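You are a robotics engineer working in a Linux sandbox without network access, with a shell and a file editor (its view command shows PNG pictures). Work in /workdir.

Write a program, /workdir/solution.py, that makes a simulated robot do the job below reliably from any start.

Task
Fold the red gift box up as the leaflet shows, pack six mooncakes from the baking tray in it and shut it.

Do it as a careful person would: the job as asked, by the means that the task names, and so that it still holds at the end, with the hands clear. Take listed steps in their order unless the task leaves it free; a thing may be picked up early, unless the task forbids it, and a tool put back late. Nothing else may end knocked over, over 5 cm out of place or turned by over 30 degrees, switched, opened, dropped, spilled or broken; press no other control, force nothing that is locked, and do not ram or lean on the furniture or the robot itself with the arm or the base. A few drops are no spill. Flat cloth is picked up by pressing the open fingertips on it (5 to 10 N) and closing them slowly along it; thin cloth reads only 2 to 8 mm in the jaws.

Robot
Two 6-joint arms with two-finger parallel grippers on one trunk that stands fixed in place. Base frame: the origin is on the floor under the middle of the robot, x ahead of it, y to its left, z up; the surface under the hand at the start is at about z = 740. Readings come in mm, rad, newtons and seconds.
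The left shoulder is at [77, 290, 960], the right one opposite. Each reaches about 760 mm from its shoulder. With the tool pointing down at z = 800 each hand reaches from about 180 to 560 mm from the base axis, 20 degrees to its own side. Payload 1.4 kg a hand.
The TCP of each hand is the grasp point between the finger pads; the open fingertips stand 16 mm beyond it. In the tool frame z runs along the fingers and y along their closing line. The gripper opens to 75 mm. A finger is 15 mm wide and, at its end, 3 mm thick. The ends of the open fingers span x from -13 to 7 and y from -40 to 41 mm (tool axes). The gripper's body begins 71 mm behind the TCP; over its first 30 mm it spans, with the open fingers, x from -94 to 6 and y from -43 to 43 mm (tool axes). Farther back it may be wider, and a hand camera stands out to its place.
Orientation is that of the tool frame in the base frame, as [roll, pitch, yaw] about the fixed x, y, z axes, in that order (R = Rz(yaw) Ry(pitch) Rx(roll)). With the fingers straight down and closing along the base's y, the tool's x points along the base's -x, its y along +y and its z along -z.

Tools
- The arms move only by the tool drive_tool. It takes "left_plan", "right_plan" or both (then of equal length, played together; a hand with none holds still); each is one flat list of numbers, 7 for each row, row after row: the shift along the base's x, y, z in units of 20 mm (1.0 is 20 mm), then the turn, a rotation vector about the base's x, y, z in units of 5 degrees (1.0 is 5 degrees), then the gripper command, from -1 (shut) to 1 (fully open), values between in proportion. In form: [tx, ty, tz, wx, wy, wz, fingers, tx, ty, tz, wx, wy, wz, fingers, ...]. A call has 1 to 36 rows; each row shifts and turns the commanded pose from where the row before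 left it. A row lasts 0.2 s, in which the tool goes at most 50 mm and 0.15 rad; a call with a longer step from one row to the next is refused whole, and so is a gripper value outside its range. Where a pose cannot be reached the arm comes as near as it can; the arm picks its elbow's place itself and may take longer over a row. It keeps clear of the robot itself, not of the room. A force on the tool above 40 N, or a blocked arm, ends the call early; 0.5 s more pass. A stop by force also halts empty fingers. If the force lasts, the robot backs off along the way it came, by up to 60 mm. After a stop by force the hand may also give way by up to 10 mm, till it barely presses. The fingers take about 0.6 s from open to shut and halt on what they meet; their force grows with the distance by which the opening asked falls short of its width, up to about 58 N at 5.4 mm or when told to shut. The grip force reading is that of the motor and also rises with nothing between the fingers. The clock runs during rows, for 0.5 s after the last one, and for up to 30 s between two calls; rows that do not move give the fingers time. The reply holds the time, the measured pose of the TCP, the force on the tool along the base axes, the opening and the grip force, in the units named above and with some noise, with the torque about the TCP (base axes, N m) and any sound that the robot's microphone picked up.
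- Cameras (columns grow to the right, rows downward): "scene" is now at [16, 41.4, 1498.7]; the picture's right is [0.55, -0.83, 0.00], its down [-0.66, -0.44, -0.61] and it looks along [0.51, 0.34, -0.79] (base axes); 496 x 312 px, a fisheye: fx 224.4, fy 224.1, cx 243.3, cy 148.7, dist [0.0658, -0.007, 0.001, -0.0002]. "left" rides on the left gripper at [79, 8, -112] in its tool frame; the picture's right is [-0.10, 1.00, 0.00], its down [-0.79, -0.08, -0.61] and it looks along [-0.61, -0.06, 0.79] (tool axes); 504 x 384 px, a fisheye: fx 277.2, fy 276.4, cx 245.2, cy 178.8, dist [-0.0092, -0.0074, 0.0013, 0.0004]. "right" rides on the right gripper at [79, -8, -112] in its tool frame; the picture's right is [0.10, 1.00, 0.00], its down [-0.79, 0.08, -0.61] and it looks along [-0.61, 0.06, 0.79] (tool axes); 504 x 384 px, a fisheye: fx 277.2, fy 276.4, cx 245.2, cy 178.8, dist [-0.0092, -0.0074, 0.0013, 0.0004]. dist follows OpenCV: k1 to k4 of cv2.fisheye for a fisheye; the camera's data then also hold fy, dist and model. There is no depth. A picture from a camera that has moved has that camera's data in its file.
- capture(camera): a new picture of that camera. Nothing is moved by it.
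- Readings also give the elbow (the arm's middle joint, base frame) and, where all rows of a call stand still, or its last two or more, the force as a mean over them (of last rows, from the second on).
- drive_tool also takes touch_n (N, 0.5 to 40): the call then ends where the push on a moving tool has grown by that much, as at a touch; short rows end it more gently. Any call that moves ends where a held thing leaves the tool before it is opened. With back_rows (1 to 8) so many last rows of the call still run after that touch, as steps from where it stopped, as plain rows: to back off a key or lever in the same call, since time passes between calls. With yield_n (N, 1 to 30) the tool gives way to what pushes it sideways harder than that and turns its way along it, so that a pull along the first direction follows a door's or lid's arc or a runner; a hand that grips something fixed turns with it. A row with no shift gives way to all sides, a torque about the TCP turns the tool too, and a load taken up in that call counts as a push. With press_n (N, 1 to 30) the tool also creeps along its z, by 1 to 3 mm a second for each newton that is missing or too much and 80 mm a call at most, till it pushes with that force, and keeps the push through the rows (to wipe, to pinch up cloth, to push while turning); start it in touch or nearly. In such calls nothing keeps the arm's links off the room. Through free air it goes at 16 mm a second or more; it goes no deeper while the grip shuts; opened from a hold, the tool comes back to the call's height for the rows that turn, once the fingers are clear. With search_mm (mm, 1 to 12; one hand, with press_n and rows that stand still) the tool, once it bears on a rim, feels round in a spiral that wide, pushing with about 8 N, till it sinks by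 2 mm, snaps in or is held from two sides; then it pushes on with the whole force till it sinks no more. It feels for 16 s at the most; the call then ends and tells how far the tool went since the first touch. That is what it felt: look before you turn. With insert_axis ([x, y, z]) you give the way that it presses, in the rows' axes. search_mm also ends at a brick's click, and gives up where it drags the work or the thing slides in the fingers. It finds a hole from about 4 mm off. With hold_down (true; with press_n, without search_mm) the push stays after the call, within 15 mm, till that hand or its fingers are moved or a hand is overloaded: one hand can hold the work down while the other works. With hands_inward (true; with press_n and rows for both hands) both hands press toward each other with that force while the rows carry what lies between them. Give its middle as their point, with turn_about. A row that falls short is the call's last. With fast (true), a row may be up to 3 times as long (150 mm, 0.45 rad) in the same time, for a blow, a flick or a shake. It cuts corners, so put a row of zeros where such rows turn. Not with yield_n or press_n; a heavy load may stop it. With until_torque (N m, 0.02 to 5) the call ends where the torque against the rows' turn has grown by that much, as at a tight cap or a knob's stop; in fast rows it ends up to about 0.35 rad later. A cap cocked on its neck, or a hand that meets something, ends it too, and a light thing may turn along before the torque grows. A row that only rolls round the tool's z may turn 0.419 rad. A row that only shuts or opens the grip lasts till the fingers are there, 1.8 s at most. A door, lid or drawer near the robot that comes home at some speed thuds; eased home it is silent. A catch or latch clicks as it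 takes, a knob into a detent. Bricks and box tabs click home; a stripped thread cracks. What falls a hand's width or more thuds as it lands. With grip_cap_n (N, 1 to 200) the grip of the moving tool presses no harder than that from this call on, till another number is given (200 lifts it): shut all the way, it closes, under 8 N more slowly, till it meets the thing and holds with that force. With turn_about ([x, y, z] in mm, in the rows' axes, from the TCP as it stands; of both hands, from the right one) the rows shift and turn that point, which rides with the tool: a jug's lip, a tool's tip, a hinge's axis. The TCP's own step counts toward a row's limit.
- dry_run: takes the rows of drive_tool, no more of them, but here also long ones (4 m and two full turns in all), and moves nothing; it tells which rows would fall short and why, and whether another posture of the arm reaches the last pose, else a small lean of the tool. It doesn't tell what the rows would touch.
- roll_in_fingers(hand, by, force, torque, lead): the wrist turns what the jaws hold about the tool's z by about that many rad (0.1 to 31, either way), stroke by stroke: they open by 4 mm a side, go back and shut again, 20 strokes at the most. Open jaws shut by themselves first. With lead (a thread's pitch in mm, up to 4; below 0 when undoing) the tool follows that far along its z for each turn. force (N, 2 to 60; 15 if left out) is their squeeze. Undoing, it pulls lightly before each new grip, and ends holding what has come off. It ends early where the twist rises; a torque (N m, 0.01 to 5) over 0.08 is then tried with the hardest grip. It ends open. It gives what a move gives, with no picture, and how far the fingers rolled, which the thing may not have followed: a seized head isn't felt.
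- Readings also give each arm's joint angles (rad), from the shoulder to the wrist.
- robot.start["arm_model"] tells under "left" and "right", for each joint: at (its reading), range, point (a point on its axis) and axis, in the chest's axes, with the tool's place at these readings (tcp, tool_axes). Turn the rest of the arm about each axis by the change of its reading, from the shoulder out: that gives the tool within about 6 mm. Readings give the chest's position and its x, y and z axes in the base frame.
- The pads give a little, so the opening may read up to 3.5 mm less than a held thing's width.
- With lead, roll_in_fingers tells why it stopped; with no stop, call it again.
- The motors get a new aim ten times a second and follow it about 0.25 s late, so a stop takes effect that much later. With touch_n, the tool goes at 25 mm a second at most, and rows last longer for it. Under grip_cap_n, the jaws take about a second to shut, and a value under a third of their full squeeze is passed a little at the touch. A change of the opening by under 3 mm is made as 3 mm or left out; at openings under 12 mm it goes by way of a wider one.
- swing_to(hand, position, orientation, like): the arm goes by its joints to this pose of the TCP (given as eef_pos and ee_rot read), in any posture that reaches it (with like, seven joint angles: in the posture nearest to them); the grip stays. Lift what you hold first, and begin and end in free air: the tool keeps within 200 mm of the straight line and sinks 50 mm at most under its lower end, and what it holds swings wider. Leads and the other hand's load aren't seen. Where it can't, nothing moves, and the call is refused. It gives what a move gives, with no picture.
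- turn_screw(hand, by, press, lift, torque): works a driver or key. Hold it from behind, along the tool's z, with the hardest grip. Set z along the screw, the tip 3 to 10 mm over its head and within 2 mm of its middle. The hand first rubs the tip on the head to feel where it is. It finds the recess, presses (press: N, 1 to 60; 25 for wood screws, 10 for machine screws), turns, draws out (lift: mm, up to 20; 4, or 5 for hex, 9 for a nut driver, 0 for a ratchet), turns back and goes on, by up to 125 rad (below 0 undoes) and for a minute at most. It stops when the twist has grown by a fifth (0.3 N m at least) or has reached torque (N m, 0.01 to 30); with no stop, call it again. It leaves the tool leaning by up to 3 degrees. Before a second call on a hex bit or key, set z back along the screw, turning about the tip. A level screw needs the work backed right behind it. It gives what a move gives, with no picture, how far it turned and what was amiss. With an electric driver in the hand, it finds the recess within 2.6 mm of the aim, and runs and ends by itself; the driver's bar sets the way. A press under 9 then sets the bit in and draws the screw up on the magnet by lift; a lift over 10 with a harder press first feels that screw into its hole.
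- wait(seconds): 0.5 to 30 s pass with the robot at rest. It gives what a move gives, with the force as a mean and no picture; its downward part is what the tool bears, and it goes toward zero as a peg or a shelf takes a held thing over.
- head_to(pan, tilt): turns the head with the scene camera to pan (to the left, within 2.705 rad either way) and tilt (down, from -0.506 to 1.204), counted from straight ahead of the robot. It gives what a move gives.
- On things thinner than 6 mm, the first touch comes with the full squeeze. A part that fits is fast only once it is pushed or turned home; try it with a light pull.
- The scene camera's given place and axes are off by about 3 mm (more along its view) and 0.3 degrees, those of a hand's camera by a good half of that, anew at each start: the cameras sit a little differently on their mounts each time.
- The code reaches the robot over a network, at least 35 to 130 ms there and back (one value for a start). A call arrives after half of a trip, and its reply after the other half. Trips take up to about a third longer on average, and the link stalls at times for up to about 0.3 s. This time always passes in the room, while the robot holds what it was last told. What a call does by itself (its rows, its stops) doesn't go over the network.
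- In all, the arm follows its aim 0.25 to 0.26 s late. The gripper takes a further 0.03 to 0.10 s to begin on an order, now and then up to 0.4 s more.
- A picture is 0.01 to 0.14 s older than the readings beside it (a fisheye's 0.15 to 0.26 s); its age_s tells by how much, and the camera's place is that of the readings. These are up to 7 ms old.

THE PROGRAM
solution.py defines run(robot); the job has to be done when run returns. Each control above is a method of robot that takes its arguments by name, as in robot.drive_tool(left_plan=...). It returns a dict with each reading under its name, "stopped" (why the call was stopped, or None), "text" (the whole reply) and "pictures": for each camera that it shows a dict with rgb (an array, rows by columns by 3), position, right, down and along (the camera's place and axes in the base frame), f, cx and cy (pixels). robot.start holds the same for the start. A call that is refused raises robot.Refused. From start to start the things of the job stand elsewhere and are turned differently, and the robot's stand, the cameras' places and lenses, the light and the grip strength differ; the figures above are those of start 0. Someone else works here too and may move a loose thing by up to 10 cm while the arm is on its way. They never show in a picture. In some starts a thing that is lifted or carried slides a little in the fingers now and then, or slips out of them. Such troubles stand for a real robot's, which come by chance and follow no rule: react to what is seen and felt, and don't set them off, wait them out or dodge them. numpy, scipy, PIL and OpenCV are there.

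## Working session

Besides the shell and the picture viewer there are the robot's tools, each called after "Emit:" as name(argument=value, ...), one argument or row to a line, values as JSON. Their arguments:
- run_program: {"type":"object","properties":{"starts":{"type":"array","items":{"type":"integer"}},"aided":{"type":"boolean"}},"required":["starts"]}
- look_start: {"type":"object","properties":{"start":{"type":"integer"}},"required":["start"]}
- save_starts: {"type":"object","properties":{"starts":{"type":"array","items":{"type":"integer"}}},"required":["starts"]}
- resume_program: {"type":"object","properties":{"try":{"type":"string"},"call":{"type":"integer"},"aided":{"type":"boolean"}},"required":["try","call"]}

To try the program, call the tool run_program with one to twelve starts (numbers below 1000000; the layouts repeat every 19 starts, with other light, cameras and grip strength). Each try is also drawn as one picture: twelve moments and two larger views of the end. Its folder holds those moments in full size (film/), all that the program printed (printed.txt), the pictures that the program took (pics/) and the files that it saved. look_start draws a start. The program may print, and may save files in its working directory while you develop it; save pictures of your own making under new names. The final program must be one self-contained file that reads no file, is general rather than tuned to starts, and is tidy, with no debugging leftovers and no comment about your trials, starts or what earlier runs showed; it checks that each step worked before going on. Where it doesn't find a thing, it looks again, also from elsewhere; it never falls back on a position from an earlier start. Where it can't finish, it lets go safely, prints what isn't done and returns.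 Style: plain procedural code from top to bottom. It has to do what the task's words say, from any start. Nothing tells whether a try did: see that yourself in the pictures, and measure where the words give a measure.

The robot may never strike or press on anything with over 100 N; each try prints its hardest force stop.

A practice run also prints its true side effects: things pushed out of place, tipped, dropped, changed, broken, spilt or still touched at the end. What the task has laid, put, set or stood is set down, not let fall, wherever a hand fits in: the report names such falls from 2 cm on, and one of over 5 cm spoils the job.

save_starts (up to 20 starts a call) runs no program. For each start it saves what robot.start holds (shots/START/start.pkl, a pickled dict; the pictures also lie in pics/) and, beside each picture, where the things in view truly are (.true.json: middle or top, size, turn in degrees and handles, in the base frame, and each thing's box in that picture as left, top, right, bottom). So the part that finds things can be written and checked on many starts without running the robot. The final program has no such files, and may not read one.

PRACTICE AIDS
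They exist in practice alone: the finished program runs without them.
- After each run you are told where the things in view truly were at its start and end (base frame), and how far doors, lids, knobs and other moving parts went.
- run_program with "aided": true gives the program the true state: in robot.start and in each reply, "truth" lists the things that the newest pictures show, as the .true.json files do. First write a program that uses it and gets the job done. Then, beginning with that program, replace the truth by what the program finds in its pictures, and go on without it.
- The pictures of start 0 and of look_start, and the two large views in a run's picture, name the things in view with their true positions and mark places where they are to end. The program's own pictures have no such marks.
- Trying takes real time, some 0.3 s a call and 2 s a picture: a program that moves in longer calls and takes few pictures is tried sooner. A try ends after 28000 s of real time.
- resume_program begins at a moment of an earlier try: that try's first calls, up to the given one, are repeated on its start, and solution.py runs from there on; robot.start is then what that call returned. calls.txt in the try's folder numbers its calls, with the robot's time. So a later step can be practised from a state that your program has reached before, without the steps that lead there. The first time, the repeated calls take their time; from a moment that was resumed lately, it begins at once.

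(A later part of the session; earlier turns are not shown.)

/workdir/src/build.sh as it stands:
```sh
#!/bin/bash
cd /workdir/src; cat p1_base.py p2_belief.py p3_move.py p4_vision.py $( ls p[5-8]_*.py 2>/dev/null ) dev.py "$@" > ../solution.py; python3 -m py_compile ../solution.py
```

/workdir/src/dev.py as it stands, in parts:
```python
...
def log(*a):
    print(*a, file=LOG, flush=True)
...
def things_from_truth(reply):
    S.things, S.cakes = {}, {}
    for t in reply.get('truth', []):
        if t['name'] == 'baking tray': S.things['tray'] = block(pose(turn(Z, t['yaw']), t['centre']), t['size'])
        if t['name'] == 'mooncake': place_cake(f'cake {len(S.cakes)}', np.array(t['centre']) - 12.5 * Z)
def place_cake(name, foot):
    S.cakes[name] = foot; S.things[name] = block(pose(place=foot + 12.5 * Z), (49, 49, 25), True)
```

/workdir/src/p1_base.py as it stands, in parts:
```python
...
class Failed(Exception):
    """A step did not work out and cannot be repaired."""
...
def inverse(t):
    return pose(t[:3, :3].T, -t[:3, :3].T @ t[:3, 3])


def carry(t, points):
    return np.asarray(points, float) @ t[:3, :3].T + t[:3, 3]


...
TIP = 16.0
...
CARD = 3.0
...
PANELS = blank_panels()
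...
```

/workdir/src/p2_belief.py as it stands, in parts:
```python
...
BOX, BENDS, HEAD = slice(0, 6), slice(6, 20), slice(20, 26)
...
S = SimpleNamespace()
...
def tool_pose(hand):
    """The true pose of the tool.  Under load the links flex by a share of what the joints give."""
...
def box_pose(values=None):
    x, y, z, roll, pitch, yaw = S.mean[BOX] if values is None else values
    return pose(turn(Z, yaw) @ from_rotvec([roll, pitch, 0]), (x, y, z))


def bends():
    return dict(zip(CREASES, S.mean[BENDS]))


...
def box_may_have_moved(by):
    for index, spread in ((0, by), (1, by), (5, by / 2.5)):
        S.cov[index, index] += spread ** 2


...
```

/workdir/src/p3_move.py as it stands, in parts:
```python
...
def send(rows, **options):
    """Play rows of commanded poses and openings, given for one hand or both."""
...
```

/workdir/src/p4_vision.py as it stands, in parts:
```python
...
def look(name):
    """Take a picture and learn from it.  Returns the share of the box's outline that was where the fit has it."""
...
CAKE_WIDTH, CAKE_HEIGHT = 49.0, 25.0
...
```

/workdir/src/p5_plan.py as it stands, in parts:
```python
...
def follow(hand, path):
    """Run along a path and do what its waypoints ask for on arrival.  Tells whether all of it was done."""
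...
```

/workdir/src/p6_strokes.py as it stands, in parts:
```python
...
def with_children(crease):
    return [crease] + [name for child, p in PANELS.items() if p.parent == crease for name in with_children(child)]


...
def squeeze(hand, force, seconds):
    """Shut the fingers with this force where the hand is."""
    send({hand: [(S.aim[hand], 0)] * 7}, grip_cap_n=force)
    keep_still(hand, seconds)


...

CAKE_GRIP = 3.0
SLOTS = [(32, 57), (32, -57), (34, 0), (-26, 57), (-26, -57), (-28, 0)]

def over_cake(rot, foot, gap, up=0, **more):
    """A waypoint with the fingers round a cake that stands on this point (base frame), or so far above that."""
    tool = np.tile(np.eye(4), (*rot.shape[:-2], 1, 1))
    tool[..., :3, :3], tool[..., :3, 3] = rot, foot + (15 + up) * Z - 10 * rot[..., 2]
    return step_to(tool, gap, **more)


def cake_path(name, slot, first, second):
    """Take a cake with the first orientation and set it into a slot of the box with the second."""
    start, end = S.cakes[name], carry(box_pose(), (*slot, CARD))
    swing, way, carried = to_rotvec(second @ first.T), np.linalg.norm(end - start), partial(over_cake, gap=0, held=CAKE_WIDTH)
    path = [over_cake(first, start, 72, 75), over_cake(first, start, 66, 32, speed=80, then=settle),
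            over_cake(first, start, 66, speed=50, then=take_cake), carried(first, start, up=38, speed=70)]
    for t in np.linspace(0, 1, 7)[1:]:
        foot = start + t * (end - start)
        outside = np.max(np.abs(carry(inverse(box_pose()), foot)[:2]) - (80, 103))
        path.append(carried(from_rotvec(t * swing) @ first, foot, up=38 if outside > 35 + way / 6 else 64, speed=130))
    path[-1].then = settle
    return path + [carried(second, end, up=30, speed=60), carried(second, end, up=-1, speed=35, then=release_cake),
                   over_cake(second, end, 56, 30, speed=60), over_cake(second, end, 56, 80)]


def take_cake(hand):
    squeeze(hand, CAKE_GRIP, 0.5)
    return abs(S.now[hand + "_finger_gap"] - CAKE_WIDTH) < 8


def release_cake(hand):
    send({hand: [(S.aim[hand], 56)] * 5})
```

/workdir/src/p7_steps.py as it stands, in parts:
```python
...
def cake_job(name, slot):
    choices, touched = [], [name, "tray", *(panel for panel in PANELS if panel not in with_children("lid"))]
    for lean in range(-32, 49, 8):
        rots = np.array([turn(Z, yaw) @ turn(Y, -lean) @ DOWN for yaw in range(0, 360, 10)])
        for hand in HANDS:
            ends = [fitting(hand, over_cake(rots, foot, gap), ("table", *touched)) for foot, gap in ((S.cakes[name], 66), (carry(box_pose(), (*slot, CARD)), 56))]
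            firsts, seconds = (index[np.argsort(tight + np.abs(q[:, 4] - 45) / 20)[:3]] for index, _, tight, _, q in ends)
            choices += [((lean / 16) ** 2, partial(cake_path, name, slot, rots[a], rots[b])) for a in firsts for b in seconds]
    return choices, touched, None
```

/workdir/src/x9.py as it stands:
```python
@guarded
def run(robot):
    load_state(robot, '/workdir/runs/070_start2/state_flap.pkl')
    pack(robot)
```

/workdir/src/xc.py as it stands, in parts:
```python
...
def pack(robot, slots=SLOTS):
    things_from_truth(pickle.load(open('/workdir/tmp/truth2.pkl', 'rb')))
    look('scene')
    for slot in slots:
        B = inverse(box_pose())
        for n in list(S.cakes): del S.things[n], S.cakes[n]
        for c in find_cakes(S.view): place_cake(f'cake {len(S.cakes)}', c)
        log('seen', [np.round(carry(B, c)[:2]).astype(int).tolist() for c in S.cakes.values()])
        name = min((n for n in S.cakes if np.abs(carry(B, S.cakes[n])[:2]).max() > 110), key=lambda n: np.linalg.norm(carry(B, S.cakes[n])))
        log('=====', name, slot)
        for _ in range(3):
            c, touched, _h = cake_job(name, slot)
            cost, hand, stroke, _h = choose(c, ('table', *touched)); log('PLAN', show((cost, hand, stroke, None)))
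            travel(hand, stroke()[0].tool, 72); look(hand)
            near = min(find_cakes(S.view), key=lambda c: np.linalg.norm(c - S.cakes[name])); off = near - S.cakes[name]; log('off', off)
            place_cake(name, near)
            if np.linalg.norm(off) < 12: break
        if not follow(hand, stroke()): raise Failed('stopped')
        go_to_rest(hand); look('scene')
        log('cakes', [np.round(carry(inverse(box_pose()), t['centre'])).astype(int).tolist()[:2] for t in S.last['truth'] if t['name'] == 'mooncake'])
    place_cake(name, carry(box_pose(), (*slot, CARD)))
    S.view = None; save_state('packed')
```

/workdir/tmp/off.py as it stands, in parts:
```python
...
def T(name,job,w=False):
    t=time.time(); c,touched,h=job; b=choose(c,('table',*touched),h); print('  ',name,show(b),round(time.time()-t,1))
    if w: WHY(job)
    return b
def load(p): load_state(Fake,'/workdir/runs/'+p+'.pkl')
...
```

```bash
cd /workdir/src; cat p4_vision.py; cat /workdir/tmp/off.py
```

```text
# ---------------------------------------------------------------- seeing

def project(view, points):
    """Pixels of base-frame points in a fisheye picture."""
    q = (np.asarray(points, float) - view.pose[:3, 3]) @ view.pose[:3, :3]
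    r = np.hypot(q[..., 0], q[..., 1]) + 1e-9
    a = np.arctan2(r, q[..., 2])
    d = a * np.polyval([*view.dist[::-1], 1], np.minimum(a, 1.6) ** 2) / r
    return view.centre + view.focal * q[..., :2] * d[..., None]


def rays(view, pixels):
    p = (np.asarray(pixels, float) - view.centre) / view.focal
    d = np.linalg.norm(p, axis=-1) + 1e-9
    a = d
    for _ in range(8):
        a = d / np.polyval([*view.dist[::-1], 1], a ** 2)
    return np.concatenate([p * (np.sin(a) / d)[..., None], np.cos(a)[..., None]], -1) @ view.pose[:3, :3].T


def on_level(view, pixels, z):
    r = rays(view, pixels)
    return view.pose[:3, 3] + r * ((z - view.pose[2, 3]) / np.minimum(r[..., 2], -1e-3))[..., None]


def camera_pose(view, mean):
    """Where the camera truly stood, under these values of the belief."""
    if view.name == "scene":
        return view.given @ nudged(np.eye(4), mean[HEAD])
    hidden = mean[ARMS[view.name]]
    tool = true_tool(S.arm[view.name], view.q, view.read, view.sense, hidden)
    return tool @ inverse(view.read) @ view.given @ nudged(np.eye(4), hidden[SEAT])


def fill_hull(mask, view, corners):
    """Mark in a mask what a convex body covers."""
    t = np.linspace(0, 1, 5)[:, None, None, None]
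    points = (corners[:, None] * t + corners[None] * (1 - t)).reshape(-1, 3)
    points = points[unit(points - view.pose[:3, 3]) @ view.pose[:3, 2] > 0.1]
    if len(points) > 3:
        cv2.fillConvexPoly(mask, cv2.convexHull(project(view, points).round().astype(np.int32)), 1)


def robot_mask(view):
    """The pixels that the robot itself may cover, and the lens's black corners."""
    mask = np.zeros(view.rgb.shape[:2], np.uint8)
    cube = np.array([(x, y, z) for x in (-1, 1) for y in (-1, 1) for z in (-1, 1)])
    for hand in HANDS:
        tool, parts = tool_pose(hand), gripper_parts(S.now[hand + "_finger_gap"])
        for part in parts[:-1] if hand == view.name else parts:
            fill_hull(mask, view, carry(tool, part))
        if hand != view.name:
            links = arm_spheres(hand, tool[None], 0)[0, len(HAND_RADII):]
            for a, b in zip(links, links[1:]):
                fill_hull(mask, view, np.vstack([a + 34 * cube, b + 34 * cube]))
    if view.name == "scene":
        for y in range(-350, 400, 100):
            fill_hull(mask, view, cube * (90, 50, 14) + (89, y, 848))
    black = (cv2.blur(view.rgb.max(2), (3, 3)) < 10).astype(np.uint8)
    return cv2.dilate(mask | black, np.ones((5, 5) if view.name == "scene" else (9, 9), np.uint8)) > 0


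def take_picture(name):
    """A picture with its camera's pose, a map of how red each pixel is, and the robot's mask."""
    reply = S.robot.capture(camera=name)
    shot = reply["pictures"][name]
    axes = Rotation.from_matrix(np.transpose([shot["right"], shot["down"], shot["along"]])).as_matrix()
    view = SimpleNamespace(name=name, rgb=np.asarray(shot["rgb"]), given=pose(axes, shot["position"]), dist=shot["dist"],
                           focal=np.array([shot["f"], shot["fy"]]), centre=np.array([shot["cx"], shot["cy"]]))
    if name != "scene":
        view.q, view.read, view.sense = read_joints(name), read_pose(name), S.sense[name].copy()
    view.pose = camera_pose(view, S.mean)
    view.smooth = gaussian_filter(view.rgb.astype(np.float32), (0.6, 0.6, 0))
    view.hidden = robot_mask(view)
    r, g, b = np.moveaxis(view.smooth, 2, 0)
    view.red = (r - g > 0.38 * r) & (r - g > 12) & (g - b < 0.5 * (r - g))
    trace("picture", reply, view)
    return view


def edge_samples():
    """Points along the cut edges of the blank and its slots: panel, place and outward direction."""
    samples = []
    for index, panel in enumerate(PANELS.values()):
        outline = panel.outline
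        for a, b in zip(outline, np.roll(outline, -1, 0)):
            length, along = np.linalg.norm(b - a), unit(b - a)
            for s in np.linspace(3, length - 3, int(length / 5)) if length > 8 else ():
                samples.append((index, *(a + s * along), -along[1], along[0]))
    samples = np.array(samples)
    return samples[:, 0].astype(int), samples[:, 1:3], samples[:, 3:5]


EDGE_PANEL, EDGE_PLACE, EDGE_OUT = edge_samples()


def placed_panels(box, angles):
    """The pose of each panel in the base frame, as one array."""
    return box_pose(box) @ np.array(list(panel_poses(dict(zip(CREASES, angles))).values()))


def box_silhouette(view, panels):
    """The box as it would look: for each pixel (at twice the resolution) whether card covers it."""
    mask = np.zeros(np.multiply(view.rgb.shape[:2], 2), np.uint8)
    t = np.linspace(0, 1, 8, endpoint=False)[None, :, None]
    for place, panel in zip(panels, PANELS.values()):
        rim = (panel.outline[:, None] * (1 - t) + np.roll(panel.outline, -1, 0)[:, None] * t).reshape(-1, 2)
        for z in (0, CARD / 2, CARD):
            pixels = project(view, carry(place, np.c_[rim, np.full(len(rim), z)]))
            cv2.fillPoly(mask, [np.round(32 * pixels + 8).astype(np.int32)], 1, shift=4)
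    return mask


def at_pixels(image, pixels, order=0, outside=0):
    return map_coordinates(image, [pixels[..., 1], pixels[..., 0]], order=order, cval=outside)


def outline_points(view, panels):
    """The edge samples that lie on the box's outline in this view: panel, place in it, pixel, outward normal."""
    places = panels[EDGE_PANEL]

    def pixel(flat, z):
        local = np.c_[flat, np.broadcast_to(z, len(flat))]
        return project(view, np.einsum("nij,nj->ni", places[:, :3, :3], local) + places[:, :3, 3])
    middle = pixel(EDGE_PLACE, CARD / 2)
    along = pixel(EDGE_PLACE + EDGE_OUT[:, ::-1] * (1, -1), CARD / 2) - middle
    normal = unit(along[:, ::-1] * (1, -1))
    normal *= np.sign(((pixel(EDGE_PLACE + EDGE_OUT, CARD / 2) - middle) * normal).sum(1))[:, None]
    z = np.where(((pixel(EDGE_PLACE, CARD) - middle) * normal).sum(1) > 0, CARD, 0)
    pixels = pixel(EDGE_PLACE, z)
    card = box_silhouette(view, panels)
    good = np.linalg.norm(along, axis=1) > 0.08
    for s, covered in ((-1.5, 1), (1.5, 0), (3.5, 0)):
        good &= (at_pixels(card, 2 * (pixels + s * normal) + 0.5, outside=2) == covered)
        good &= at_pixels(view.hidden.view(np.uint8), pixels + s * normal, outside=1) == 0
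    return EDGE_PANEL[good], np.c_[EDGE_PLACE, z][good], pixels[good], normal[good]


def find_edges(view, pixels, normals, reach):
    """Along each normal, the nearest place within reach where red card ends: offset, and whether found."""
    s = np.arange(-np.ceil(reach.max()) - 3, np.ceil(reach.max()) + 3.1, 0.5)
    line = pixels[:, None] + s[None, :, None] * normals[:, None]
    r, g, b = (at_pixels(view.smooth[..., i], line, 1, np.nan) for i in range(3))
    red, hidden = r - g, at_pixels(view.hidden.view(np.uint8), line, outside=1) > 0
    share = red / (r + 8)
    ends = (share[:, :-10] > 0.36) & (g - b < 0.5 * red)[:, :-10] & (red[:, 10:] < 0.45 * red[:, :-10]) & (share[:, 10:] < 0.27)
    ends &= ~hidden[:, 10:] & ~hidden[:, :-10] & (np.abs(s[5:-5]) <= reach[:, None])
    score = np.where(ends, np.nan_to_num(red[:, 4:-6] - red[:, 6:-4]) / (1 + (s[5:-5] / reach[:, None]) ** 2), 0)
    best = score.argmax(1)
    window = red[np.arange(len(best))[:, None], best[:, None] + np.arange(11)]
    inside = (window - window[:, -1:]) / (window[:, :1] - window[:, -1:] + 1e-6)
    offset = s[best] - 0.25 + 0.5 * np.clip(inside, -0.2, 1.2).sum(1)
    return np.nan_to_num(offset), (score.max(1) > 0) & np.isfinite(offset)


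def fit_box(view):
    """Fit camera pose, box pose and creases to the box's outline in a picture, starting from the belief."""
    view.pose = start = camera_pose(view, S.mean)
    link = np.zeros((26, 110))
    link[6:, :20] = np.eye(20)
    for i in np.arange(110)[HEAD if view.name == "scene" else ARMS[view.name]]:
        link[:6, i] = difference(camera_pose(view, S.mean + 0.1 * np.eye(110)[i]), start) / 0.1
    prior = link @ S.cov @ link.T + 1e-6 * np.eye(26)
    firm, spread, y = np.linalg.inv(prior), prior, np.zeros(26)

    def place(y):
        view.pose = nudged(start, y[:6])
        return placed_panels(S.mean[BOX] + y[6:12], S.mean[BENDS] + y[12:])
    for shrink in (1, 0.7, 0.5, 0.35, 0.2, 0.1, 0, 0):
        panel, local, pixels, normals = outline_points(view, place(y))
        if len(panel) < 12:
            view.pose = start
            return None
        jac = np.empty((len(panel), 26))
        for i in range(26):
            places = place(y + 0.05 * np.eye(26)[i])[panel]
            moved = project(view, np.einsum("nij,nj->ni", places[:, :3, :3], local) + places[:, :3, 3])
            jac[:, i] = ((moved - pixels) * normals).sum(1) / 0.05
        doubt = np.sqrt(np.einsum("ni,ij,nj->n", jac, spread + shrink ** 2 * prior, jac))
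        reach = np.clip(2.5 * doubt, 2.5, 40)
        offset, found = find_edges(view, pixels, normals, reach)
        step = np.zeros(26)
        for scale in (1, 0.5, 0.25, 0.15):
            weight = found / (1 + ((offset - jac @ step) / np.maximum(scale * reach, 0.5)) ** 2) ** 2
            information = (jac.T * weight) @ jac
            spread = np.linalg.inv(firm + information)
            step = spread @ (jac.T @ (weight * offset) - firm @ y)
        y = y + step
    place(y)
    agree = found & (np.abs(offset - jac @ step) < 1.2)
    return SimpleNamespace(y=y, gain=S.cov @ link.T @ firm, shrink=prior - spread, agree=agree, panel=panel,
                           pixels=pixels, surprise=y @ firm @ y)


def accept(fit):
    S.mean = S.mean + fit.gain @ fit.y
    S.cov = S.cov - fit.gain @ fit.shrink @ fit.gain.T
    S.cov = (S.cov + S.cov.T) / 2


def finger_rims(gap):
    """Points on the outline of both fingers as their own camera sees it (tool frame), and the way along it."""
    rims = []
    for s in (1, -1):
        corners = np.array([(6, 22, -50), (6, 7, -13), (6, 1.7, TIP), (6, 0, TIP), (-6, 0, TIP), (-28, 0, -13)])
        corners = (corners + (0, gap / 2, 0)) * (1, s, 1)
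        for i, count in ((0, 6), (1, 12), (4, 12)):
            a, b = corners[i], corners[i + 1]
            rims += [(a + t * (b - a), s * unit(b - a)) for t in np.linspace(0.15, 0.85, count)]
    return np.array(rims)[:, 0], np.array(rims)[:, 1]


def fit_fingers(view):
    """Learn how the camera sits on its hand from the fingers' outline against the red card."""
    index = np.arange(110)[ARMS[view.name]][SEAT]
    points, along = finger_rims(S.now[view.name + "_finger_gap"])
    prior, y, mount = S.cov[np.ix_(index, index)], np.zeros(6), inverse(view.read) @ view.given

    def pixels(y, points):
        lens = SimpleNamespace(**{**vars(view), "pose": mount @ nudged(np.eye(4), S.mean[index] + y)})
        return project(lens, points)
    bare = SimpleNamespace(smooth=view.smooth, hidden=np.zeros_like(view.hidden))
    for reach in (9, 5, 2.5):
        here = pixels(y, points)
        inward = unit((pixels(y, points + along) - here)[:, ::-1] * (1, -1))
        offset, found = find_edges(bare, here, inward, np.full(len(here), reach))
        jac = np.transpose([((pixels(y + 0.05 * e, points) - here) * inward).sum(1) / 0.05 for e in np.eye(6)])
        weight = found / (1 + (2 * offset / reach) ** 2) ** 2
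        spread = np.linalg.inv(np.linalg.inv(prior) + (jac.T * weight) @ jac)
        y = y + spread @ (jac.T @ (weight * offset) - np.linalg.solve(prior, y))
    trace("fingers", offset, found)
    if found.sum() > 15:
        accept(SimpleNamespace(y=y, gain=S.cov[:, index] @ np.linalg.inv(prior), shrink=prior - spread))


def search_box(view):
    """Find the box anywhere on the table, with its creases as believed, by the red area it covers."""
    small = view.red[::2, ::2].astype(np.float32) - 0.5
    small[view.hidden[::2, ::2]] = 0
    points = []
    for place, panel in zip(panel_poses(bends()).values(), PANELS.values()):
        low, high = panel.outline.min(0), panel.outline.max(0)
        grid = np.mgrid[low[0] + 4:high[0]:16, low[1] + 4:high[1]:16].reshape(2, -1).T
        grid = grid[[cv2.pointPolygonTest(panel.outline.astype(np.float32), tuple(p), False) > 0 for p in grid]]
        points.append(carry(place, np.c_[grid, np.zeros(len(grid))]))
    points = np.vstack(points)
    best = (-np.inf, None)
    places = np.mgrid[150:640:12, -150:480:12].reshape(2, -1).T
    for yaw in range(-60, 110, 5):
        cloud = points @ turn(Z, yaw).T + TABLE * Z
        score = at_pixels(small, project(view, cloud[None] + np.c_[places, 0 * places[:, 0]][:, None]) / 2).sum(1)
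        best = max(best, (score.max(), (*places[score.argmax()], yaw)))
    for index, value, spread in zip((0, 1, 5), best[1], (10, 10, 4)):
        forget(index, value, spread)
    return best[0] / len(points)


def look(name):
    """Take a picture and learn from it.  Returns the share of the box's outline that was where the fit has it."""
    S.view = view = take_picture(name)
    if name != "scene" and S.now[name + "_finger_gap"] > 70:
        fit_fingers(view)
    fit = fit_box(view)
    trace("fit", fit, view)
    if fit is None:
        return 0.0
    if fit.agree.mean() > 0.5:
        accept(fit)
    view.pose = camera_pose(view, S.mean)
    return fit.agree.mean()


CAKE_WIDTH, CAKE_HEIGHT = 49.0, 25.0
AROUND = np.array([turn(Z, a)[0] for a in range(0, 360, 15)])


def cake_scores(view, orange, feet):
    """How well the orange pixels show the outline of a cake that stands on each of these points."""
    ring = feet[:, None] + 24 * AROUND
    far = ((ring - view.pose[:3, 3]) * AROUND).sum(-1) > 0
    inner, outer, top = (at_pixels(orange, project(view, feet[:, None] + radius * AROUND + height * Z), 1, np.nan)
                         for radius, height in ((19, CAKE_HEIGHT * far[..., None]), (28, CAKE_HEIGHT * far[..., None]), (12, CAKE_HEIGHT)))
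    edge = inner * (1 - outer)
    seen = np.isfinite(edge).sum(1)
    return np.where(seen > 14, np.nansum(edge, 1) / (seen + 1) * np.nan_to_num(top, nan=0.8).mean(1) ** 2, 0)


def find_cakes(view):
    """The points on which mooncakes stand."""
    r, g, b = np.moveaxis(view.smooth, 2, 0)
    hue = (g - b) / (r - b + 1e-3)
    warm = (r - b > 0.4 * r + 4) & (hue > 0.24)
    yellow = cv2.blur((warm & (hue > 0.63)).astype(np.float32), (7, 7)) > 0.5
    orange = np.where(view.hidden, np.nan, warm).astype(np.float32)
    feet = np.mgrid[130:800:5, -450:550:5, TABLE + 3.5:TABLE + 4].reshape(3, -1).T
    feet = feet[at_pixels(orange * ~yellow, project(view, feet + CAKE_HEIGHT * Z)) == 1]
    scores, cakes = cake_scores(view, orange, feet), []
    while len(feet) and scores.max() > 0.4:
        near = feet[scores.argmax()] + np.mgrid[-7:8, -7:8, 0:1].reshape(3, -1).T
        weights = cake_scores(view, orange, near)
        cakes.append(np.average(near, 0, np.maximum(weights - 0.85 * weights.max(), 0)))
        scores[np.linalg.norm(feet - cakes[-1], axis=1) < 42] = 0
    return cakes
import sys, os, time, pickle
os.chdir('/workdir/tmp')
exec(open('/workdir/solution.py').read())
class Fake:
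    start = pickle.load(open('/workdir/shots/3/start.pkl','rb'))
begin(Fake)
def setbox(x,y,yaw,**a):
    S.mean[[0,1,5]]=x,y,yaw; S.mean[BENDS]=0
    for k,v in a.items():
        for i,c in enumerate(CREASES):
            if c==k or c.endswith(' '+k): S.mean[BENDS.start+i]=v
from collections import Counter
def why(hand, path, touched):
    arm=S.arm[hand]; q=joints_for(arm,np.array([p.tool for p in path]))
    low = np.maximum(arm.range[:, 0], (-180, -180, 25, -180, 10, -180)); high = np.minimum(arm.range[:, 1], (180, 180, 180, 180, 170, 180))
    m=np.stack([q-low,high-q])
    if m.min()<5:
        i=np.unravel_index(m.argmin(),m.shape); return f"J{i[2]+1}{'-+'[i[0]]}", m.min()-5
    names=["table",*PANELS,*S.things]; worst=(99,)
    for k,p in enumerate(path):
        c=arm_spheres(hand,p.tool[None],p.gap)
        blocks=[block(pose(place=(0, 0, TABLE - 500)), (4000, 4000, 1000)), *box_blocks(p.angles), *S.things.values()]
        g=distances(c,blocks)[0]; near=[n in touched for n in names]; g[:FINGER_ENDS,near]=np.inf; g[:50,near]+=8
        i=np.unravel_index(g.argmin(),g.shape); part='tip' if i[0]<34 else 'fing' if i[0]<50 else 'body' if i[0]<71 else 'cam' if i[0]<74 else 'link'
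        worst=min(worst,(g.min(),f'{names[i[1]]}/{part}@{k}'))
        a=aim_for(hand,q[k],0,p.push); ca=arm_spheres(hand,a[None],p.gap)
        worst=min(worst,(distances(c,BODY)[:,:-3].min()-5,f'plate@{k}'),(distances(ca,BODY)[:,:-3].min()-8,f'plateaim@{k}'),(room_from_robot(c)-4.9,'self'),(room_from_robot(ca)-7.9,'selfaim'))
        if slack(arm,joints_for(arm,a))<1.5: return 'aimslack',0
    return ('ok ' if worst[0]>=2 else '')+worst[1], worst[0]
def WHY(job):
    S.blocks={}
    for h in HANDS:
        c=Counter(); best={}
        for cost,st in job[0]:
            r,v=why(h,st(),('table',*job[1])); c[r]+=1; best[r]=max(best.get(r,-999),v)
        print('     ',h,[(k,n,round(best[k])) for k,n in c.most_common(9)])
def T(name,job,w=False):
    t=time.time(); c,touched,h=job; b=choose(c,('table',*touched),h); print('  ',name,show(b),round(time.time()-t,1))
    if w: WHY(job)
    return b
def load(p): load_state(Fake,'/workdir/runs/'+p+'.pkl')
def why_steered(stroke,touched):
    stages=stroke(repeat(ROTATIONS))
    for hand in HANDS:
        arm=S.arm[hand]; out=[]
        for point in stages:
            spare = slack(arm, joints_for(arm, point.tool)); own = point.cost + (1 + ROTATIONS[:, 2, 2]) * 25
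            index = np.flatnonzero((spare > 7) & (own < 30))
            if len(index)==0: out.append(f'0/{(spare>7).sum()}'); continue
            centres = arm_spheres(hand, point.tool[index], point.gap)
            room = np.minimum(room_from_things(centres, point.angles, touched), room_from_robot(centres) - 12)
            out.append(f'{(room>3).sum()}/{len(index)}')
        print('    ',hand,' '.join(out))
def why_hold(job, n=6):
    c,touched,hs=job; S.blocks={}; out=[]
    for hand in HANDS:
        held=[(hc,h,review(other(hand),h(),HELD)) for hc,h in hs]; held=[x for x in held if x[2]]
        for cost,st in c:
            w=review(hand,st(),('table',*touched))
            if not w: continue
            best=max(((min(apart(a,b[-1:]).min() for a,b in zip(w.spheres,r.spheres)),i) for i,(hc,h,r) in enumerate(held)),default=None)
            if best: out.append((round(best[0]),round(min(room_from_things(held[best[1]][2].spheres[0][-1:],p.angles,HELD).min() for p in w.path)),show((cost,hand,st,held[best[1]][1]))))
    for o in sorted(out,reverse=True)[:n]: print('    ',*o)
import json, glob
class Shot:
    def __init__(s, st): s.start = st
    def capture(s, camera): return s.start
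def start_view(i, cam='scene'):
    st = pickle.load(open(f'/workdir/shots/{i}/start.pkl','rb')); begin(Shot(st))
    return take_picture(cam), json.load(open(f'/workdir/shots/{i}/pics/000_{cam}.true.json'))['things']
```

```bash
cd /workdir/src; python3 - <<'E'
import re
s=open('p6_strokes.py').read()
s=s.replace("CAKE_GRIP = 3.0\nSLOTS = [(32, 57), (32, -57), (34, 0), (-26, 57), (-26, -57), (-28, 0)]","CAKE_GRIP = 3.5\nSLOTS = [(25, 57), (25, -57), (28, 0), (-32, 57), (-32, -57), (-32, 0)]")
s=s.replace("""    path[-1].then = settle
    return path + [carried(second, end, up=30, speed=60), carried(second, end, up=-1, speed=35, then=release_cake),
                   over_cake(second, end, 56, 30, speed=60), over_cake(second, end, 56, 80)]""","""    path[-1].then = settle
    return path + [carried(second, end, up=30, speed=60), carried(second, end, up=-1, speed=35, then=release_cake),
                   over_cake(second, end, 55, 30, speed=60, held=0), over_cake(second, end, 55, 80)]""")
s=s.replace("carried(first, start, up=38, speed=70)]","carried(first, start, up=38, speed=70)]").replace("send({hand: [(S.aim[hand], 56)] * 5})","log('   release, off by', carry(tool_pose(hand), TIP * Z) - carry(S.goal[hand].tool, TIP * Z))\n    send({hand: [(S.aim[hand], 55)] * 5})")
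open('p6_strokes.py','w').write(s)
s=open('p7_steps.py').read()
s=s.replace("""touched = [], [name, "tray", *(panel for panel in PANELS if panel not in with_children("lid"))]""","""touched = [], [name, "tray", "floor"]""").replace("(*slot, CARD)), 56))]","(*slot, CARD)), 55))]")
open('p7_steps.py','w').write(s)
E
./build.sh xc.py x9.py; cat > ../tmp/t7.py <<'E'
exec(open('/workdir/tmp/off.py').read())
load('070_start2/state_flap')
things_from_truth(pickle.load(open('/workdir/tmp/truth2.pkl', 'rb')))
print(S.mean[BOX], bends())
for slot in SLOTS:
    B=inverse(box_pose())
    name = min((n for n in S.cakes if np.abs(carry(B, S.cakes[n])[:2]).max() > 110), key=lambda n: np.linalg.norm(carry(B, S.cakes[n])))
    b=T(name,cake_job(name,slot))
    if b[1]:
        r=B[:3,:3]@b[2].args[3]; print('      second z',r[:,2].round(1),'x',r[:,0].round(1))
    place_cake(name, carry(box_pose(), (*slot, CARD)))
E
cd ../tmp; OMP_NUM_THREADS=1 python3 t7.py
```

```text
[332.5 127.9 740.    0.    0.   30. ] {'front': np.float64(90.5192217347129), 'top': np.float64(80.66090976344718), 'inner': np.float64(98.20743550124156), 'back': np.float64(32.843892986190404), 'lid': np.float64(-0.2224749053697942), 'flap': np.float64(48.843315315880886), 'left side': np.float64(92.438689452948), 'left front ear': np.float64(86.25211478540646), 'left back ear': np.float64(90.07498277474679), 'left wing': np.float64(104.49268091121439), 'right side': np.float64(90.93548402033406), 'right front ear': np.float64(86.70062124833997), 'right back ear': np.float64(88.98336785334803), 'right wing': np.float64(100.63078392448713)}
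   cake 3    0 cake l (25, 57) z[ 0. -0. -1.]x[-0.9  0.5 -0. ] 0.0
      second z [ 0. -0. -1.] x [ 0.6  0.8 -0. ]
   cake 2    2 cake r (25, -57) z[ 0. -0. -1.]x[-0.9  0.5 -0. ] 0.2
      second z [ 0. -0. -1.] x [ 0.5 -0.9  0. ]
   cake 4    6 cake l (28, 0) z[ 0.1 -0.4 -0.9]x[-0.3  0.9 -0.4] 0.1
      second z [ 0.1 -0.4 -0.9] x [-0.3  0.9 -0.4]
   cake 1   11 cake l (-32, 57) z[-0.1 -0.  -1. ]x[-0.9 -0.3  0.1] 0.2
      second z [-0.1  0.  -1. ] x [-1.   0.2  0.1]
   cake 0    9 cake r (-32, -57) z[ 0. -0. -1.]x[-0.9  0.5 -0. ] 1.1
      second z [ 0. -0. -1.] x [-0.9 -0.3 -0. ]
   cake 5 NONE 0.0
```

```bash
cd /workdir/tmp; cat > t7.py <<'E'
exec(open('/workdir/tmp/off.py').read())
for SL in ([(-32,0),(28,0),(-32,60),(-32,-60),(27,60),(27,-60)], [(-32,60),(-32,0),(-32,-60),(28,60),(28,0),(28,-60)], [(-32,60),(-32,-60),(-32,0),(28,60),(28,-60),(30,0)]):
  load('070_start2/state_flap')
  things_from_truth(pickle.load(open('/workdir/tmp/truth2.pkl', 'rb')))
  print(SL)
  for slot in SL:
    B=inverse(box_pose())
    name = min((n for n in S.cakes if np.abs(carry(B, S.cakes[n])[:2]).max() > 110), key=lambda n: np.linalg.norm(carry(B, S.cakes[n])))
    b=T(name,cake_job(name,slot))
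    if b[1]:
        r=B[:3,:3]@b[2].args[3]; print('      second z',r[:,2].round(1),'x',r[:,0].round(1))
    place_cake(name, carry(box_pose(), (*slot, CARD)))
E
OMP_NUM_THREADS=1 python3 t7.py | paste - - | cut -c1-150
```

```text
[(-32, 0), (28, 0), (-32, 60), (-32, -60), (27, 60), (27, -60)]	   cake 3    0 cake l (-32, 0) z[ 0. -0. -1.]x[-0.9  0.5 -0. ] 0.0
      second z [ 0. -0. -1.] x [-1.  0. -0.]	   cake 2    2 cake l (28, 0) z[ 0. -0. -1.]x[ 1. -0.  0.] 0.0
      second z [ 0. -0. -1.] x [-0.9  0.5 -0. ]	   cake 4   19 cake r (-32, 60) z[ 0.   0.1 -1. ]x[0.3 0.9 0.1] 0.1
      second z [-0.1  0.1 -1. ] x [-0.5  0.9  0.1]	   cake 1   14 cake r (-32, -60) z[ 0.1  0.  -1. ]x[-1.  -0.2 -0.1] 0.5
      second z [ 0.1  0.1 -1. ] x [-0.8 -0.6 -0.1]	   cake 0   15 cake r (27, 60) z[ 0.1 -0.4 -0.9]x[-0.2  0.9 -0.4] 0.3
      second z [ 0.3  0.3 -0.9] x [-0.6 -0.7 -0.4]	   cake 5   13 cake r (27, -60) z[ 0.3 -0.  -1. ]x[-0.9  0.2 -0.3] 0.4
      second z [ 0.2  0.2 -1. ] x [-0.6 -0.7 -0.3]	[(-32, 60), (-32, 0), (-32, -60), (28, 60), (28, 0), (28, -60)]
   cake 3    8 cake l (-32, 60) z[-0.1  0.  -1. ]x[-1.   0.2  0.1] 0.6	      second z [-0.1  0.1 -1. ] x [-0.6  0.8  0.1]
   cake 2    4 cake l (-32, 0) z[-0.1 -0.1 -1. ]x[-0.9 -0.5  0.1] 0.4	      second z [-0.1  0.1 -1. ] x [-0.8  0.6  0.1]
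   cake 4   14 cake r (-32, -60) z[ 0.1 -0.  -1. ]x[-1.   0.  -0.1] 0.3	      second z [ 0.1  0.1 -1. ] x [-0.8 -0.6 -0.1]
   cake 1   12 cake l (28, 60) z[-0.1 -0.  -1. ]x[-0.9 -0.3  0.1] 1.5	      second z [ 0.   0.1 -1. ] x [0.  1.  0.1]
   cake 0    9 cake r (28, 0) z[ 0.3 -0.  -1. ]x[-0.9  0.2 -0.3] 1.2	      second z [ 0.2  0.2 -1. ] x [-0.6 -0.7 -0.3]
   cake 5   12 cake r (28, -60) z[ 0.3 -0.  -1. ]x[-0.9  0.2 -0.3] 0.8	      second z [ 0.1  0.2 -1. ] x [-0.5 -0.8 -0.3]
[(-32, 60), (-32, -60), (-32, 0), (28, 60), (28, -60), (30, 0)]	   cake 3    8 cake l (-32, 60) z[-0.1  0.  -1. ]x[-1.   0.2  0.1] 0.6
      second z [-0.1  0.1 -1. ] x [-0.6  0.8  0.1]	   cake 2    4 cake l (-32, -60) z[-0.1 -0.1 -1. ]x[-0.9 -0.5  0.1] 0.3
      second z [-0.1 -0.1 -1. ] x [-0.8 -0.6  0.1]	   cake 4   14 cake r (-32, 0) z[ 0.1 -0.  -1. ]x[-1.   0.  -0.1] 0.4
      second z [ 0.1  0.1 -1. ] x [-0.8 -0.6 -0.1]	   cake 1   12 cake l (28, 60) z[-0.1 -0.  -1. ]x[-0.9 -0.3  0.1] 1.5
      second z [ 0.   0.1 -1. ] x [0.  1.  0.1]	   cake 0   12 cake r (28, -60) z[ 0.3 -0.  -1. ]x[-0.9  0.2 -0.3] 1.6
      second z [ 0.1  0.2 -1. ] x [-0.5 -0.8 -0.3]	   cake 5    9 cake r (30, 0) z[ 0.4 -0.1 -0.9]x[-0.9  0.2 -0.4] 0.5
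      second z [ 0.3  0.3 -0.9] x [-0.6 -0.7 -0.4]	
```

```bash
cd /workdir/src; python3 - <<'E'
s=open('p6_strokes.py').read()
s=s.replace("SLOTS = [(25, 57), (25, -57), (28, 0), (-32, 57), (-32, -57), (-32, 0)]","SLOTS = [(u, v) for u in (-32, 28) for v in (60, 0, -60)]")
s=s.replace("    path[-1].then = settle\n    return path + [carried(second, end, up=30, speed=60),","    return path + [carried(second, end, up=60, then=settle), carried(second, end, up=30, speed=60),")
open('p6_strokes.py','w').write(s)
s=open('xc.py').read()
s=s.replace("        if not follow(hand, stroke()): raise Failed('stopped')\n","        if not follow(hand, stroke()[:-5]): raise Failed('stopped')\n        box_may_have_moved(2); look(hand)\n        if not follow(hand, stroke()[-5:]): raise Failed('stopped')\n")
open('xc.py','w').write(s)
E
./build.sh xc.py x9.py; cat x9.py
```

```text
@guarded
def run(robot):
    load_state(robot, '/workdir/runs/070_start2/state_flap.pkl')
    pack(robot)
```

Emit:
resume_program(
  try="070_start2",
  call=333,
  aided=true,
)

```text
start 2: the program ran to its end; ended at 869 s after 72 calls; force stops 0; side effects: none; picture: runs/072_start2/film.png
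truly, at the start (base frame, mm): red gift box middle [438.0, 181.0, 741.0], turned -72.0 degrees; mooncake middle [402.0, -154.0, 756.0], turned 135.0 degrees; red gift box inside top [439.0, 182.0, 743.0], turned -72.0 degrees; mooncake middle [322.0, -145.0, 756.0], turned 101.0 degrees; mooncake middle [410.0, -74.0, 756.0], turned 118.0 degrees; mooncake middle [330.0, -66.0, 756.0], turned 84.0 degrees; mooncake middle [489.0, -82.0, 756.0], turned 152.0 degrees; mooncake middle [481.0, -162.0, 756.0], turned 169.0 degrees; baking tray middle [406.0, -114.0, 746.0], turned -96.0 degrees; red gift box inner wall middle [289.0, 133.0, 741.0], turned to -0.0 degrees (shut 90.0, open 0.0); red gift box wall top middle [315.0, 142.0, 741.0], turned to -0.0 degrees (shut 90.0, open 0.0); red gift box front wall middle [341.0, 150.0, 741.0], turned to -0.0 degrees (shut 90.0, open 0.0); red gift box right front ear middle [379.0, 30.0, 741.0], turned to -0.0 degrees (shut 90.0, open 0.0); red gift box left front ear middle [302.0, 270.0, 741.0], turned to -0.0 degrees (shut 90.0, open 0.0); red gift box right side middle [476.0, 61.0, 741.0], turned to 0.0 degrees (shut 90.0, open 0.0); yellow t-shirt middle [616.0, -312.0, 752.0], its own corners (two of the hem, then the upper outer ends) [[491.0, -241.0, 742.0], [504.0, -238.0, 752.0], [592.0, -322.0, 756.0], [597.0, -338.0, 745.0]], the middle of its top edge [518.0, -383.0, 749.0], 25% lying open
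truly, at the end (base frame, mm): red gift box middle [337.0, 124.0, 741.0], turned -61.0 degrees; mooncake middle [279.0, 161.0, 755.0], turned 44.0 degrees; red gift box inside top [339.0, 124.0, 743.0], turned -61.0 degrees; mooncake middle [307.0, 107.0, 755.0], turned 47.0 degrees; mooncake middle [335.0, 55.0, 755.0], turned -167.0 degrees; mooncake middle [319.0, -142.0, 756.0], turned 101.0 degrees; mooncake middle [481.0, -162.0, 756.0], turned 169.0 degrees; mooncake middle [402.0, -154.0, 756.0], turned 135.0 degrees; baking tray middle [406.0, -114.0, 746.0], turned -96.0 degrees; red gift box right side middle [387.0, 35.0, 766.0], turned to 88.9 degrees (shut 90.0, open 0.0); red gift box wall top middle [273.0, 88.0, 791.0], turned to 81.7 degrees (shut 90.0, open 0.0); red gift box front wall middle [270.0, 86.0, 766.0], turned to 89.5 degrees (shut 90.0, open 0.0); red gift box inner wall middle [276.0, 89.0, 767.0], turned to 97.4 degrees (shut 90.0, open 0.0); red gift box right back ear middle [438.0, 95.0, 766.0], turned to 88.1 degrees (shut 90.0, open 0.0); red gift box left lid wing middle [441.0, 289.0, 822.0], turned to 101.6 degrees (shut 90.0, open 0.0); red gift box left side middle [288.0, 212.0, 766.0], turned to 91.1 degrees (shut 90.0, open 0.0)
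truly, parts that move: red gift box inner wall turns from 90 (shut) to 0 (open) degrees: -0 at the start, -0 to 97.4 on the way, 97.4 at the end; red gift box wall top turns from 90 (shut) to 0 (open) degrees: -0 at the start, -0 to 81.7 on the way, 81.7 at the end; red gift box front wall turns from 90 (shut) to 0 (open) degrees: -0 at the start, -0 to 89.5 on the way, 89.5 at the end; red gift box right front ear turns from 90 (shut) to 0 (open) degrees: -0 at the start, -0 to 89.6 on the way, 89.6 at the end; red gift box left front ear turns from 90 (shut) to 0 (open) degrees: -0 at the start, -0 to -0 on the way, -0 at the end; red gift box right side turns from 90 (shut) to 0 (open) degrees: 0 at the start, 0 to 88.9 on the way, 88.9 at the end; red gift box left lid wing turns from 90 (shut) to 0 (open) degrees: 101.6 at the start, 101.6 to 101.6 on the way, 101.6 at the end; red gift box left side turns from 90 (shut) to 0 (open) degrees: 91.1 at the start, 91.1 to 91.1 on the way, 91.1 at the end
```

```bash
cd /workdir; grep -vE "^#[0-9]+ t=" runs/072_start2/log.txt | cut -c1-200 | tail -50
```

```text
#334 look scene n=372 ok=0.99 chi=1 box [332.4 127.8  30. ]  | box=[338 124 741  29   0] lw=102
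seen [[-148, -228], [30, -254], [-81, -276], [-38, -207], [-103, -159], [-20, -316]]
===== cake 4 (-32, 60)
PLAN    8 cake l (-32, 60) z[-0.1  0.  -1. ]x[-1.   0.2  0.1]
#336 look left n=166 ok=0.98 chi=11 box [332.4 127.9  30. ]  | box=[338 124 741  29   0] rs=89 rw=98
off [ 4.9 -1.9 -0. ]
wait box=[338 124 741  29   0] rs=89
#346 look left n=176 ok=0.85 chi=1 box [333.  128.1  29.9]  | box=[338 124 741  29   0] rs=89
   release, off by [-0.5  0.8 -0.6]
#352 look scene n=373 ok=0.99 chi=1 box [332.4 128.   29.8]  | box=[338 124 741  30   0] lw=102
cakes [[-30, 55], [-145, -233], [-33, -214], [31, -260], [-15, -325], [-80, -279]]
seen [[-28, 63], [-147, -229], [31, -254], [-38, -208], [-81, -275], [-18, -318]]
===== cake 3 (-32, 0)
PLAN    4 cake l (-32, 0) z[-0.1 -0.1 -1. ]x[-0.9 -0.5  0.1]
#354 look left n=164 ok=0.96 chi=1 box [332.4 127.9  29.8]  | box=[338 124 741  30   0] rs=89 rfe=90 rw=98
off [ 5.1  1.1 -0. ]
wait box=[338 124 741  30   0] rs=89 rfe=90 rw=98
#364 look left n=163 ok=0.82 chi=2 box [333.5 126.7  29.6]  | box=[338 124 741  30   0] rs=89
   release, off by [-0.6  0.   0.1]
#372 look scene n=371 ok=0.98 chi=4 box [332.4 127.7  29.7]  | box=[338 124 741  30   0] lw=102
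cakes [[-30, 55], [-32, -5], [-145, -233], [32, -260], [-14, -325], [-79, -279]]
seen [[-31, 0], [-29, 62], [-147, -229], [31, -253], [-80, -274], [-18, -317]]
===== cake 3 (-32, -60)
PLAN   14 cake r (-32, -60) z[ 0.1  0.  -1. ]x[-1.  -0.  -0.1]
#374 look right n=154 ok=0.96 chi=5 box [332.5 127.8  29.7]  | box=[338 124 741  30   0] rs=89 rw=98 rfe=90 lw=102
off [3.1 0.4 0. ]
wait box=[338 124 741  30   0] rs=89 rfe=90 rw=98 lw=102
#384 look right n=188 ok=0.89 chi=0 box [332.1 127.6  29.8]  | box=[338 124 741  30   0] rfe=90 rs=89
   release, off by [-1.4  0.6  0. ]
#393 look scene n=371 ok=0.99 chi=1 box [331.8 127.2  29.8]  | box=[337 124 741  29   0] lw=102
cakes [[-29, 56], [-32, -5], [-33, -64], [-144, -232], [-14, -325], [-79, -279]]
seen [[-32, 0], [-32, -59], [-28, 62], [-147, -228], [-79, -275], [-18, -316]]
===== cake 3 (28, 60)
PLAN   18 cake r (28, 60) z[ 0.5  0.3 -0.8]x[-0.7 -0.4 -0.5]
#395 look right n=232 ok=0.86 chi=1 box [331.8 127.2  29.8]  | box=[337 124 741  29   0] rs=89 lw=102
off [1.7 0.9 0. ]
wait box=[337 124 741  29   0] rs=89 lw=102
Traceback (most recent call last):
  File "solution.py", line 1597, in run
    try: f(robot)
         ~^^^^^^^
  File "solution.py", line 1649, in run
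    pack(robot)
    ~~~~^^^^^^^
  File "solution.py", line 1639, in pack
    if not follow(hand, stroke()[:-5]): raise Failed('stopped')
                                        ^^^^^^^^^^^^^^^^^^^^^^^
<run_path>.Failed: stopped

peek box=[337 124 741  29   0] rs=89 lw=102
```

```bash
cd /workdir; grep -E "^#(33[7-9]|34[0-5]|37[5-9]|38[0-3]|39[4-9]|40[0-9]) " runs/072_start2/log.txt | cut -c1-170; ls runs/072_start2/ | head -30
```

```text
#337 t=759 l tip [-103.2 -165.1   45.7] e [-2.9 -1.8  1.1] [] F [-0.3 -0.1  0.6] gap 65.9 0.1  | box=[338 124 741  29   0] rs=89 rw=98 
#338 t=760 l tip [-100.8 -162.2   42.6] e [-0.5  1.1 -2. ] [] F [-0.2 -2.1  0.2] gap 65.9 0.1  | box=[338 124 741  29   0] rs=89 rw=98 
#339 t=761 l tip [ -99.8 -161.9   44. ] e [ 0.5  1.4 -0.6] [] F [ 0.3  1.1 -0.9] gap 65.9 0.1  | box=[338 124 741  29   0] rs=89 rw=98 
#340 t=762 l tip [-101.2 -164.5   46.3] e [-0.8 -1.2  1.8] [] F [-0.6  1.2 -1. ] gap 65.9 0.0  | box=[338 124 741  29   0] rs=89 rw=98 
#341 t=763 l tip [-101.1 -161.8   42. ] e [-0.8  1.6 -2.6] [] F [-1.4  4.2 -0.1] gap 65.9 0.0  | box=[338 124 741  29   0] rs=89 rw=98 
#342 t=765 l tip [-100.4 -163.    13.9] e [-0.1  0.3  1.4] [] F [-0.5 -0.1  1.6] gap 65.9 0.2  | box=[338 124 741  29   0] rs=89 
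#343 t=768 l tip [-100.6 -161.7   10.9] e [-0.2  1.7 -1.6] [] F [-0.2  1.1  1.3] gap 47.5 2.5  | box=[338 124 741  29   0] rs=89 
#345 t=773 l tip [-33.7  61.2  73.9] e [-1.2  0.5 -2.2] [] F [ 0.9 -3.7 -2. ] gap 47.5 3.1  | box=[338 124 741  29   0] rs=89 
#375 t=822 r tip [  34.7 -252.5   45.9] e [-0.1  1.7  1.4] [] F [ 0.  -0.6  0.6] gap 67.6 0.1  | box=[338 124 741  30   0] rs=89 rfe=90 rw=98 lw=102 
#376 t=823 r tip [  34.8 -252.    45.9] e [0.  2.2 1.3] [] F [-1.6  0.6  1. ] gap 67.6 0.1  | box=[338 124 741  30   0] rs=89 rfe=90 rw=98 lw=102 
#377 t=824 r tip [  33.7 -253.1   43.7] e [-1.1  1.  -0.9] [] F [-3.4  0.8  1. ] gap 67.6 0.0  | box=[338 124 741  30   0] rs=89 rfe=90 rw=98 lw=102 
#378 t=825 r tip [  34.6 -252.3   43.4] e [-0.2  1.8 -1.2] [] F [-0.7  0.2  0.3] gap 67.6 0.1  | box=[338 124 741  30   0] rs=89 rfe=90 rw=98 lw=102 
#379 t=826 r tip [  33.  -253.4   40.2] e [-1.8  0.8 -4.4] [] F [ 2.7  0.5 -0.8] gap 67.6 0.1  | box=[338 124 741  30   0] rs=89 rfe=90 rw=98 lw=102 
#380 t=828 r tip [  34.5 -252.5   14.1] e [-0.2  1.7  1.5] [] F [1.  0.1 2. ] gap 67.6 0.1  | box=[338 124 741  30   0] rs=89 rfe=90 rw=98 lw=102 
#381 t=832 r tip [  33.1 -252.6    9.9] e [-1.6  1.5 -2.7] [] F [-0.6 -0.1  1.1] gap 44.5 7.6  | box=[338 124 741  30   0] rs=89 rfe=90 rw=98 lw=102 
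#383 t=836 r tip [-34.8 -59.4  70.7] e [-3.4  0.1 -5.3] [] F [ 1.3  0.4 -1.6] gap 44.5 7.8  | box=[338 124 741  30   0] rfe=90 rs=89 
#394 t=855 r tip [-145.7 -224.3   89.4] e [-1.6  1.7  1. ] [] F [ 1.2 -0.1  1.2] gap 74.5 0.1  | box=[337 124 741  29   0] rfe=90 rs=89 lw=102 
#395 look right n=232 ok=0.86 chi=1 box [331.8 127.2  29.8]  | box=[337 124 741  29   0] rs=89 lw=102
#396 t=856 r tip [-144.  -223.7   45.2] e [-1.9  2.4 -0.2] [] F [ 1.6 -0.9  0.6] gap 65.9 0.1  | box=[337 124 741  29   0] rs=89 lw=102 
#397 t=858 r tip [-143.9 -224.2   45. ] e [-1.9  1.9 -0.4] [] F [-1.3  0.4  0.4] gap 65.9 0.0  | box=[337 124 741  29   0] rs=89 lw=102 
#398 t=859 r tip [-144.5 -225.    43.2] e [-2.4  1.1 -2.2] [] F [-1.2  1.6  0.1] gap 65.9 0.0  | box=[337 124 741  29   0] rs=89 lw=102 
#399 t=860 r tip [-141.2 -226.4   46.1] e [ 0.9 -0.3  0.6] [] F [ 0.7 -0.4 -1.8] gap 65.9 0.0  | box=[337 124 741  29   0] rs=89 lw=102 
#400 t=861 r tip [-141.2 -226.    46.8] e [0.9 0.2 1.3] [] F [ 0. -0. -1.] gap 65.9 0.0  | box=[337 124 741  29   0] rs=89 lw=102 
#401 t=862 r tip [-145.8 -225.4   12.4] e [-3.7  0.8 -1.1] [] F [0.1 0.4 2. ] gap 65.9 0.1  | box=[337 124 741  29   0] rs=89 lw=102 
#402 t=865 r tip [-147.  -224.9   11.1] e [-4.9  1.3 -2.3] [] F [-0.8 -0.4  1.9] gap 47.2 2.1  | box=[337 124 741  29   0] rs=89 lw=102 
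#404 t=868 r tip [-126.  -195.3   67. ] e 0  F [-2.8 -0.5 -0.3] gap 34.9 0.1 stopped in row 5 (right hand): the held thing left the tool; the commanded pose is now the me
calls.txt
film
film.png
log.txt
pics
printed.txt
solution.py
v334_scene.jpg
v336_left.jpg
v346_left.jpg
v352_scene.jpg
v354_left.jpg
v364_left.jpg
v372_scene.jpg
v374_right.jpg
v384_right.jpg
v393_scene.jpg
v395_right.jpg
```

```bash
cd /workdir/src; python3 - <<'E'
s=open('p6_strokes.py').read()
s=s.replace("CAKE_GRIP = 3.5\n","CAKE_GRIP, CAKE_GIVE = 4.8, 0.58      # N to hold a cake with, and mm that it gives for each N\n")
s=s.replace("partial(over_cake, gap=0, held=CAKE_WIDTH)","partial(over_cake, gap=None, held=CAKE_WIDTH)")
s=s.replace("""    squeeze(hand, CAKE_GRIP, 0.5)
    return abs(S.now[hand + "_finger_gap"] - CAKE_WIDTH) < 8
""","""    \"\"\"Close on a cake just so far that it is held without a dent.\"\"\"
    gap = CAKE_WIDTH - 0.8 - CAKE_GIVE * CAKE_GRIP
    for _ in range(3):
        send({hand: [(S.aim[hand], gap)] * 5})
        lacking = CAKE_GRIP - S.now[hand + "_grip_force"]
        if lacking < 1.2:
            return True
        gap -= CAKE_GIVE * lacking
        send({hand: [(S.aim[hand], gap + 7)] * 2})
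    return False
""")
open('p6_strokes.py','w').write(s)
E
./build.sh xc.py x9.py
```

```text
(no output)
```

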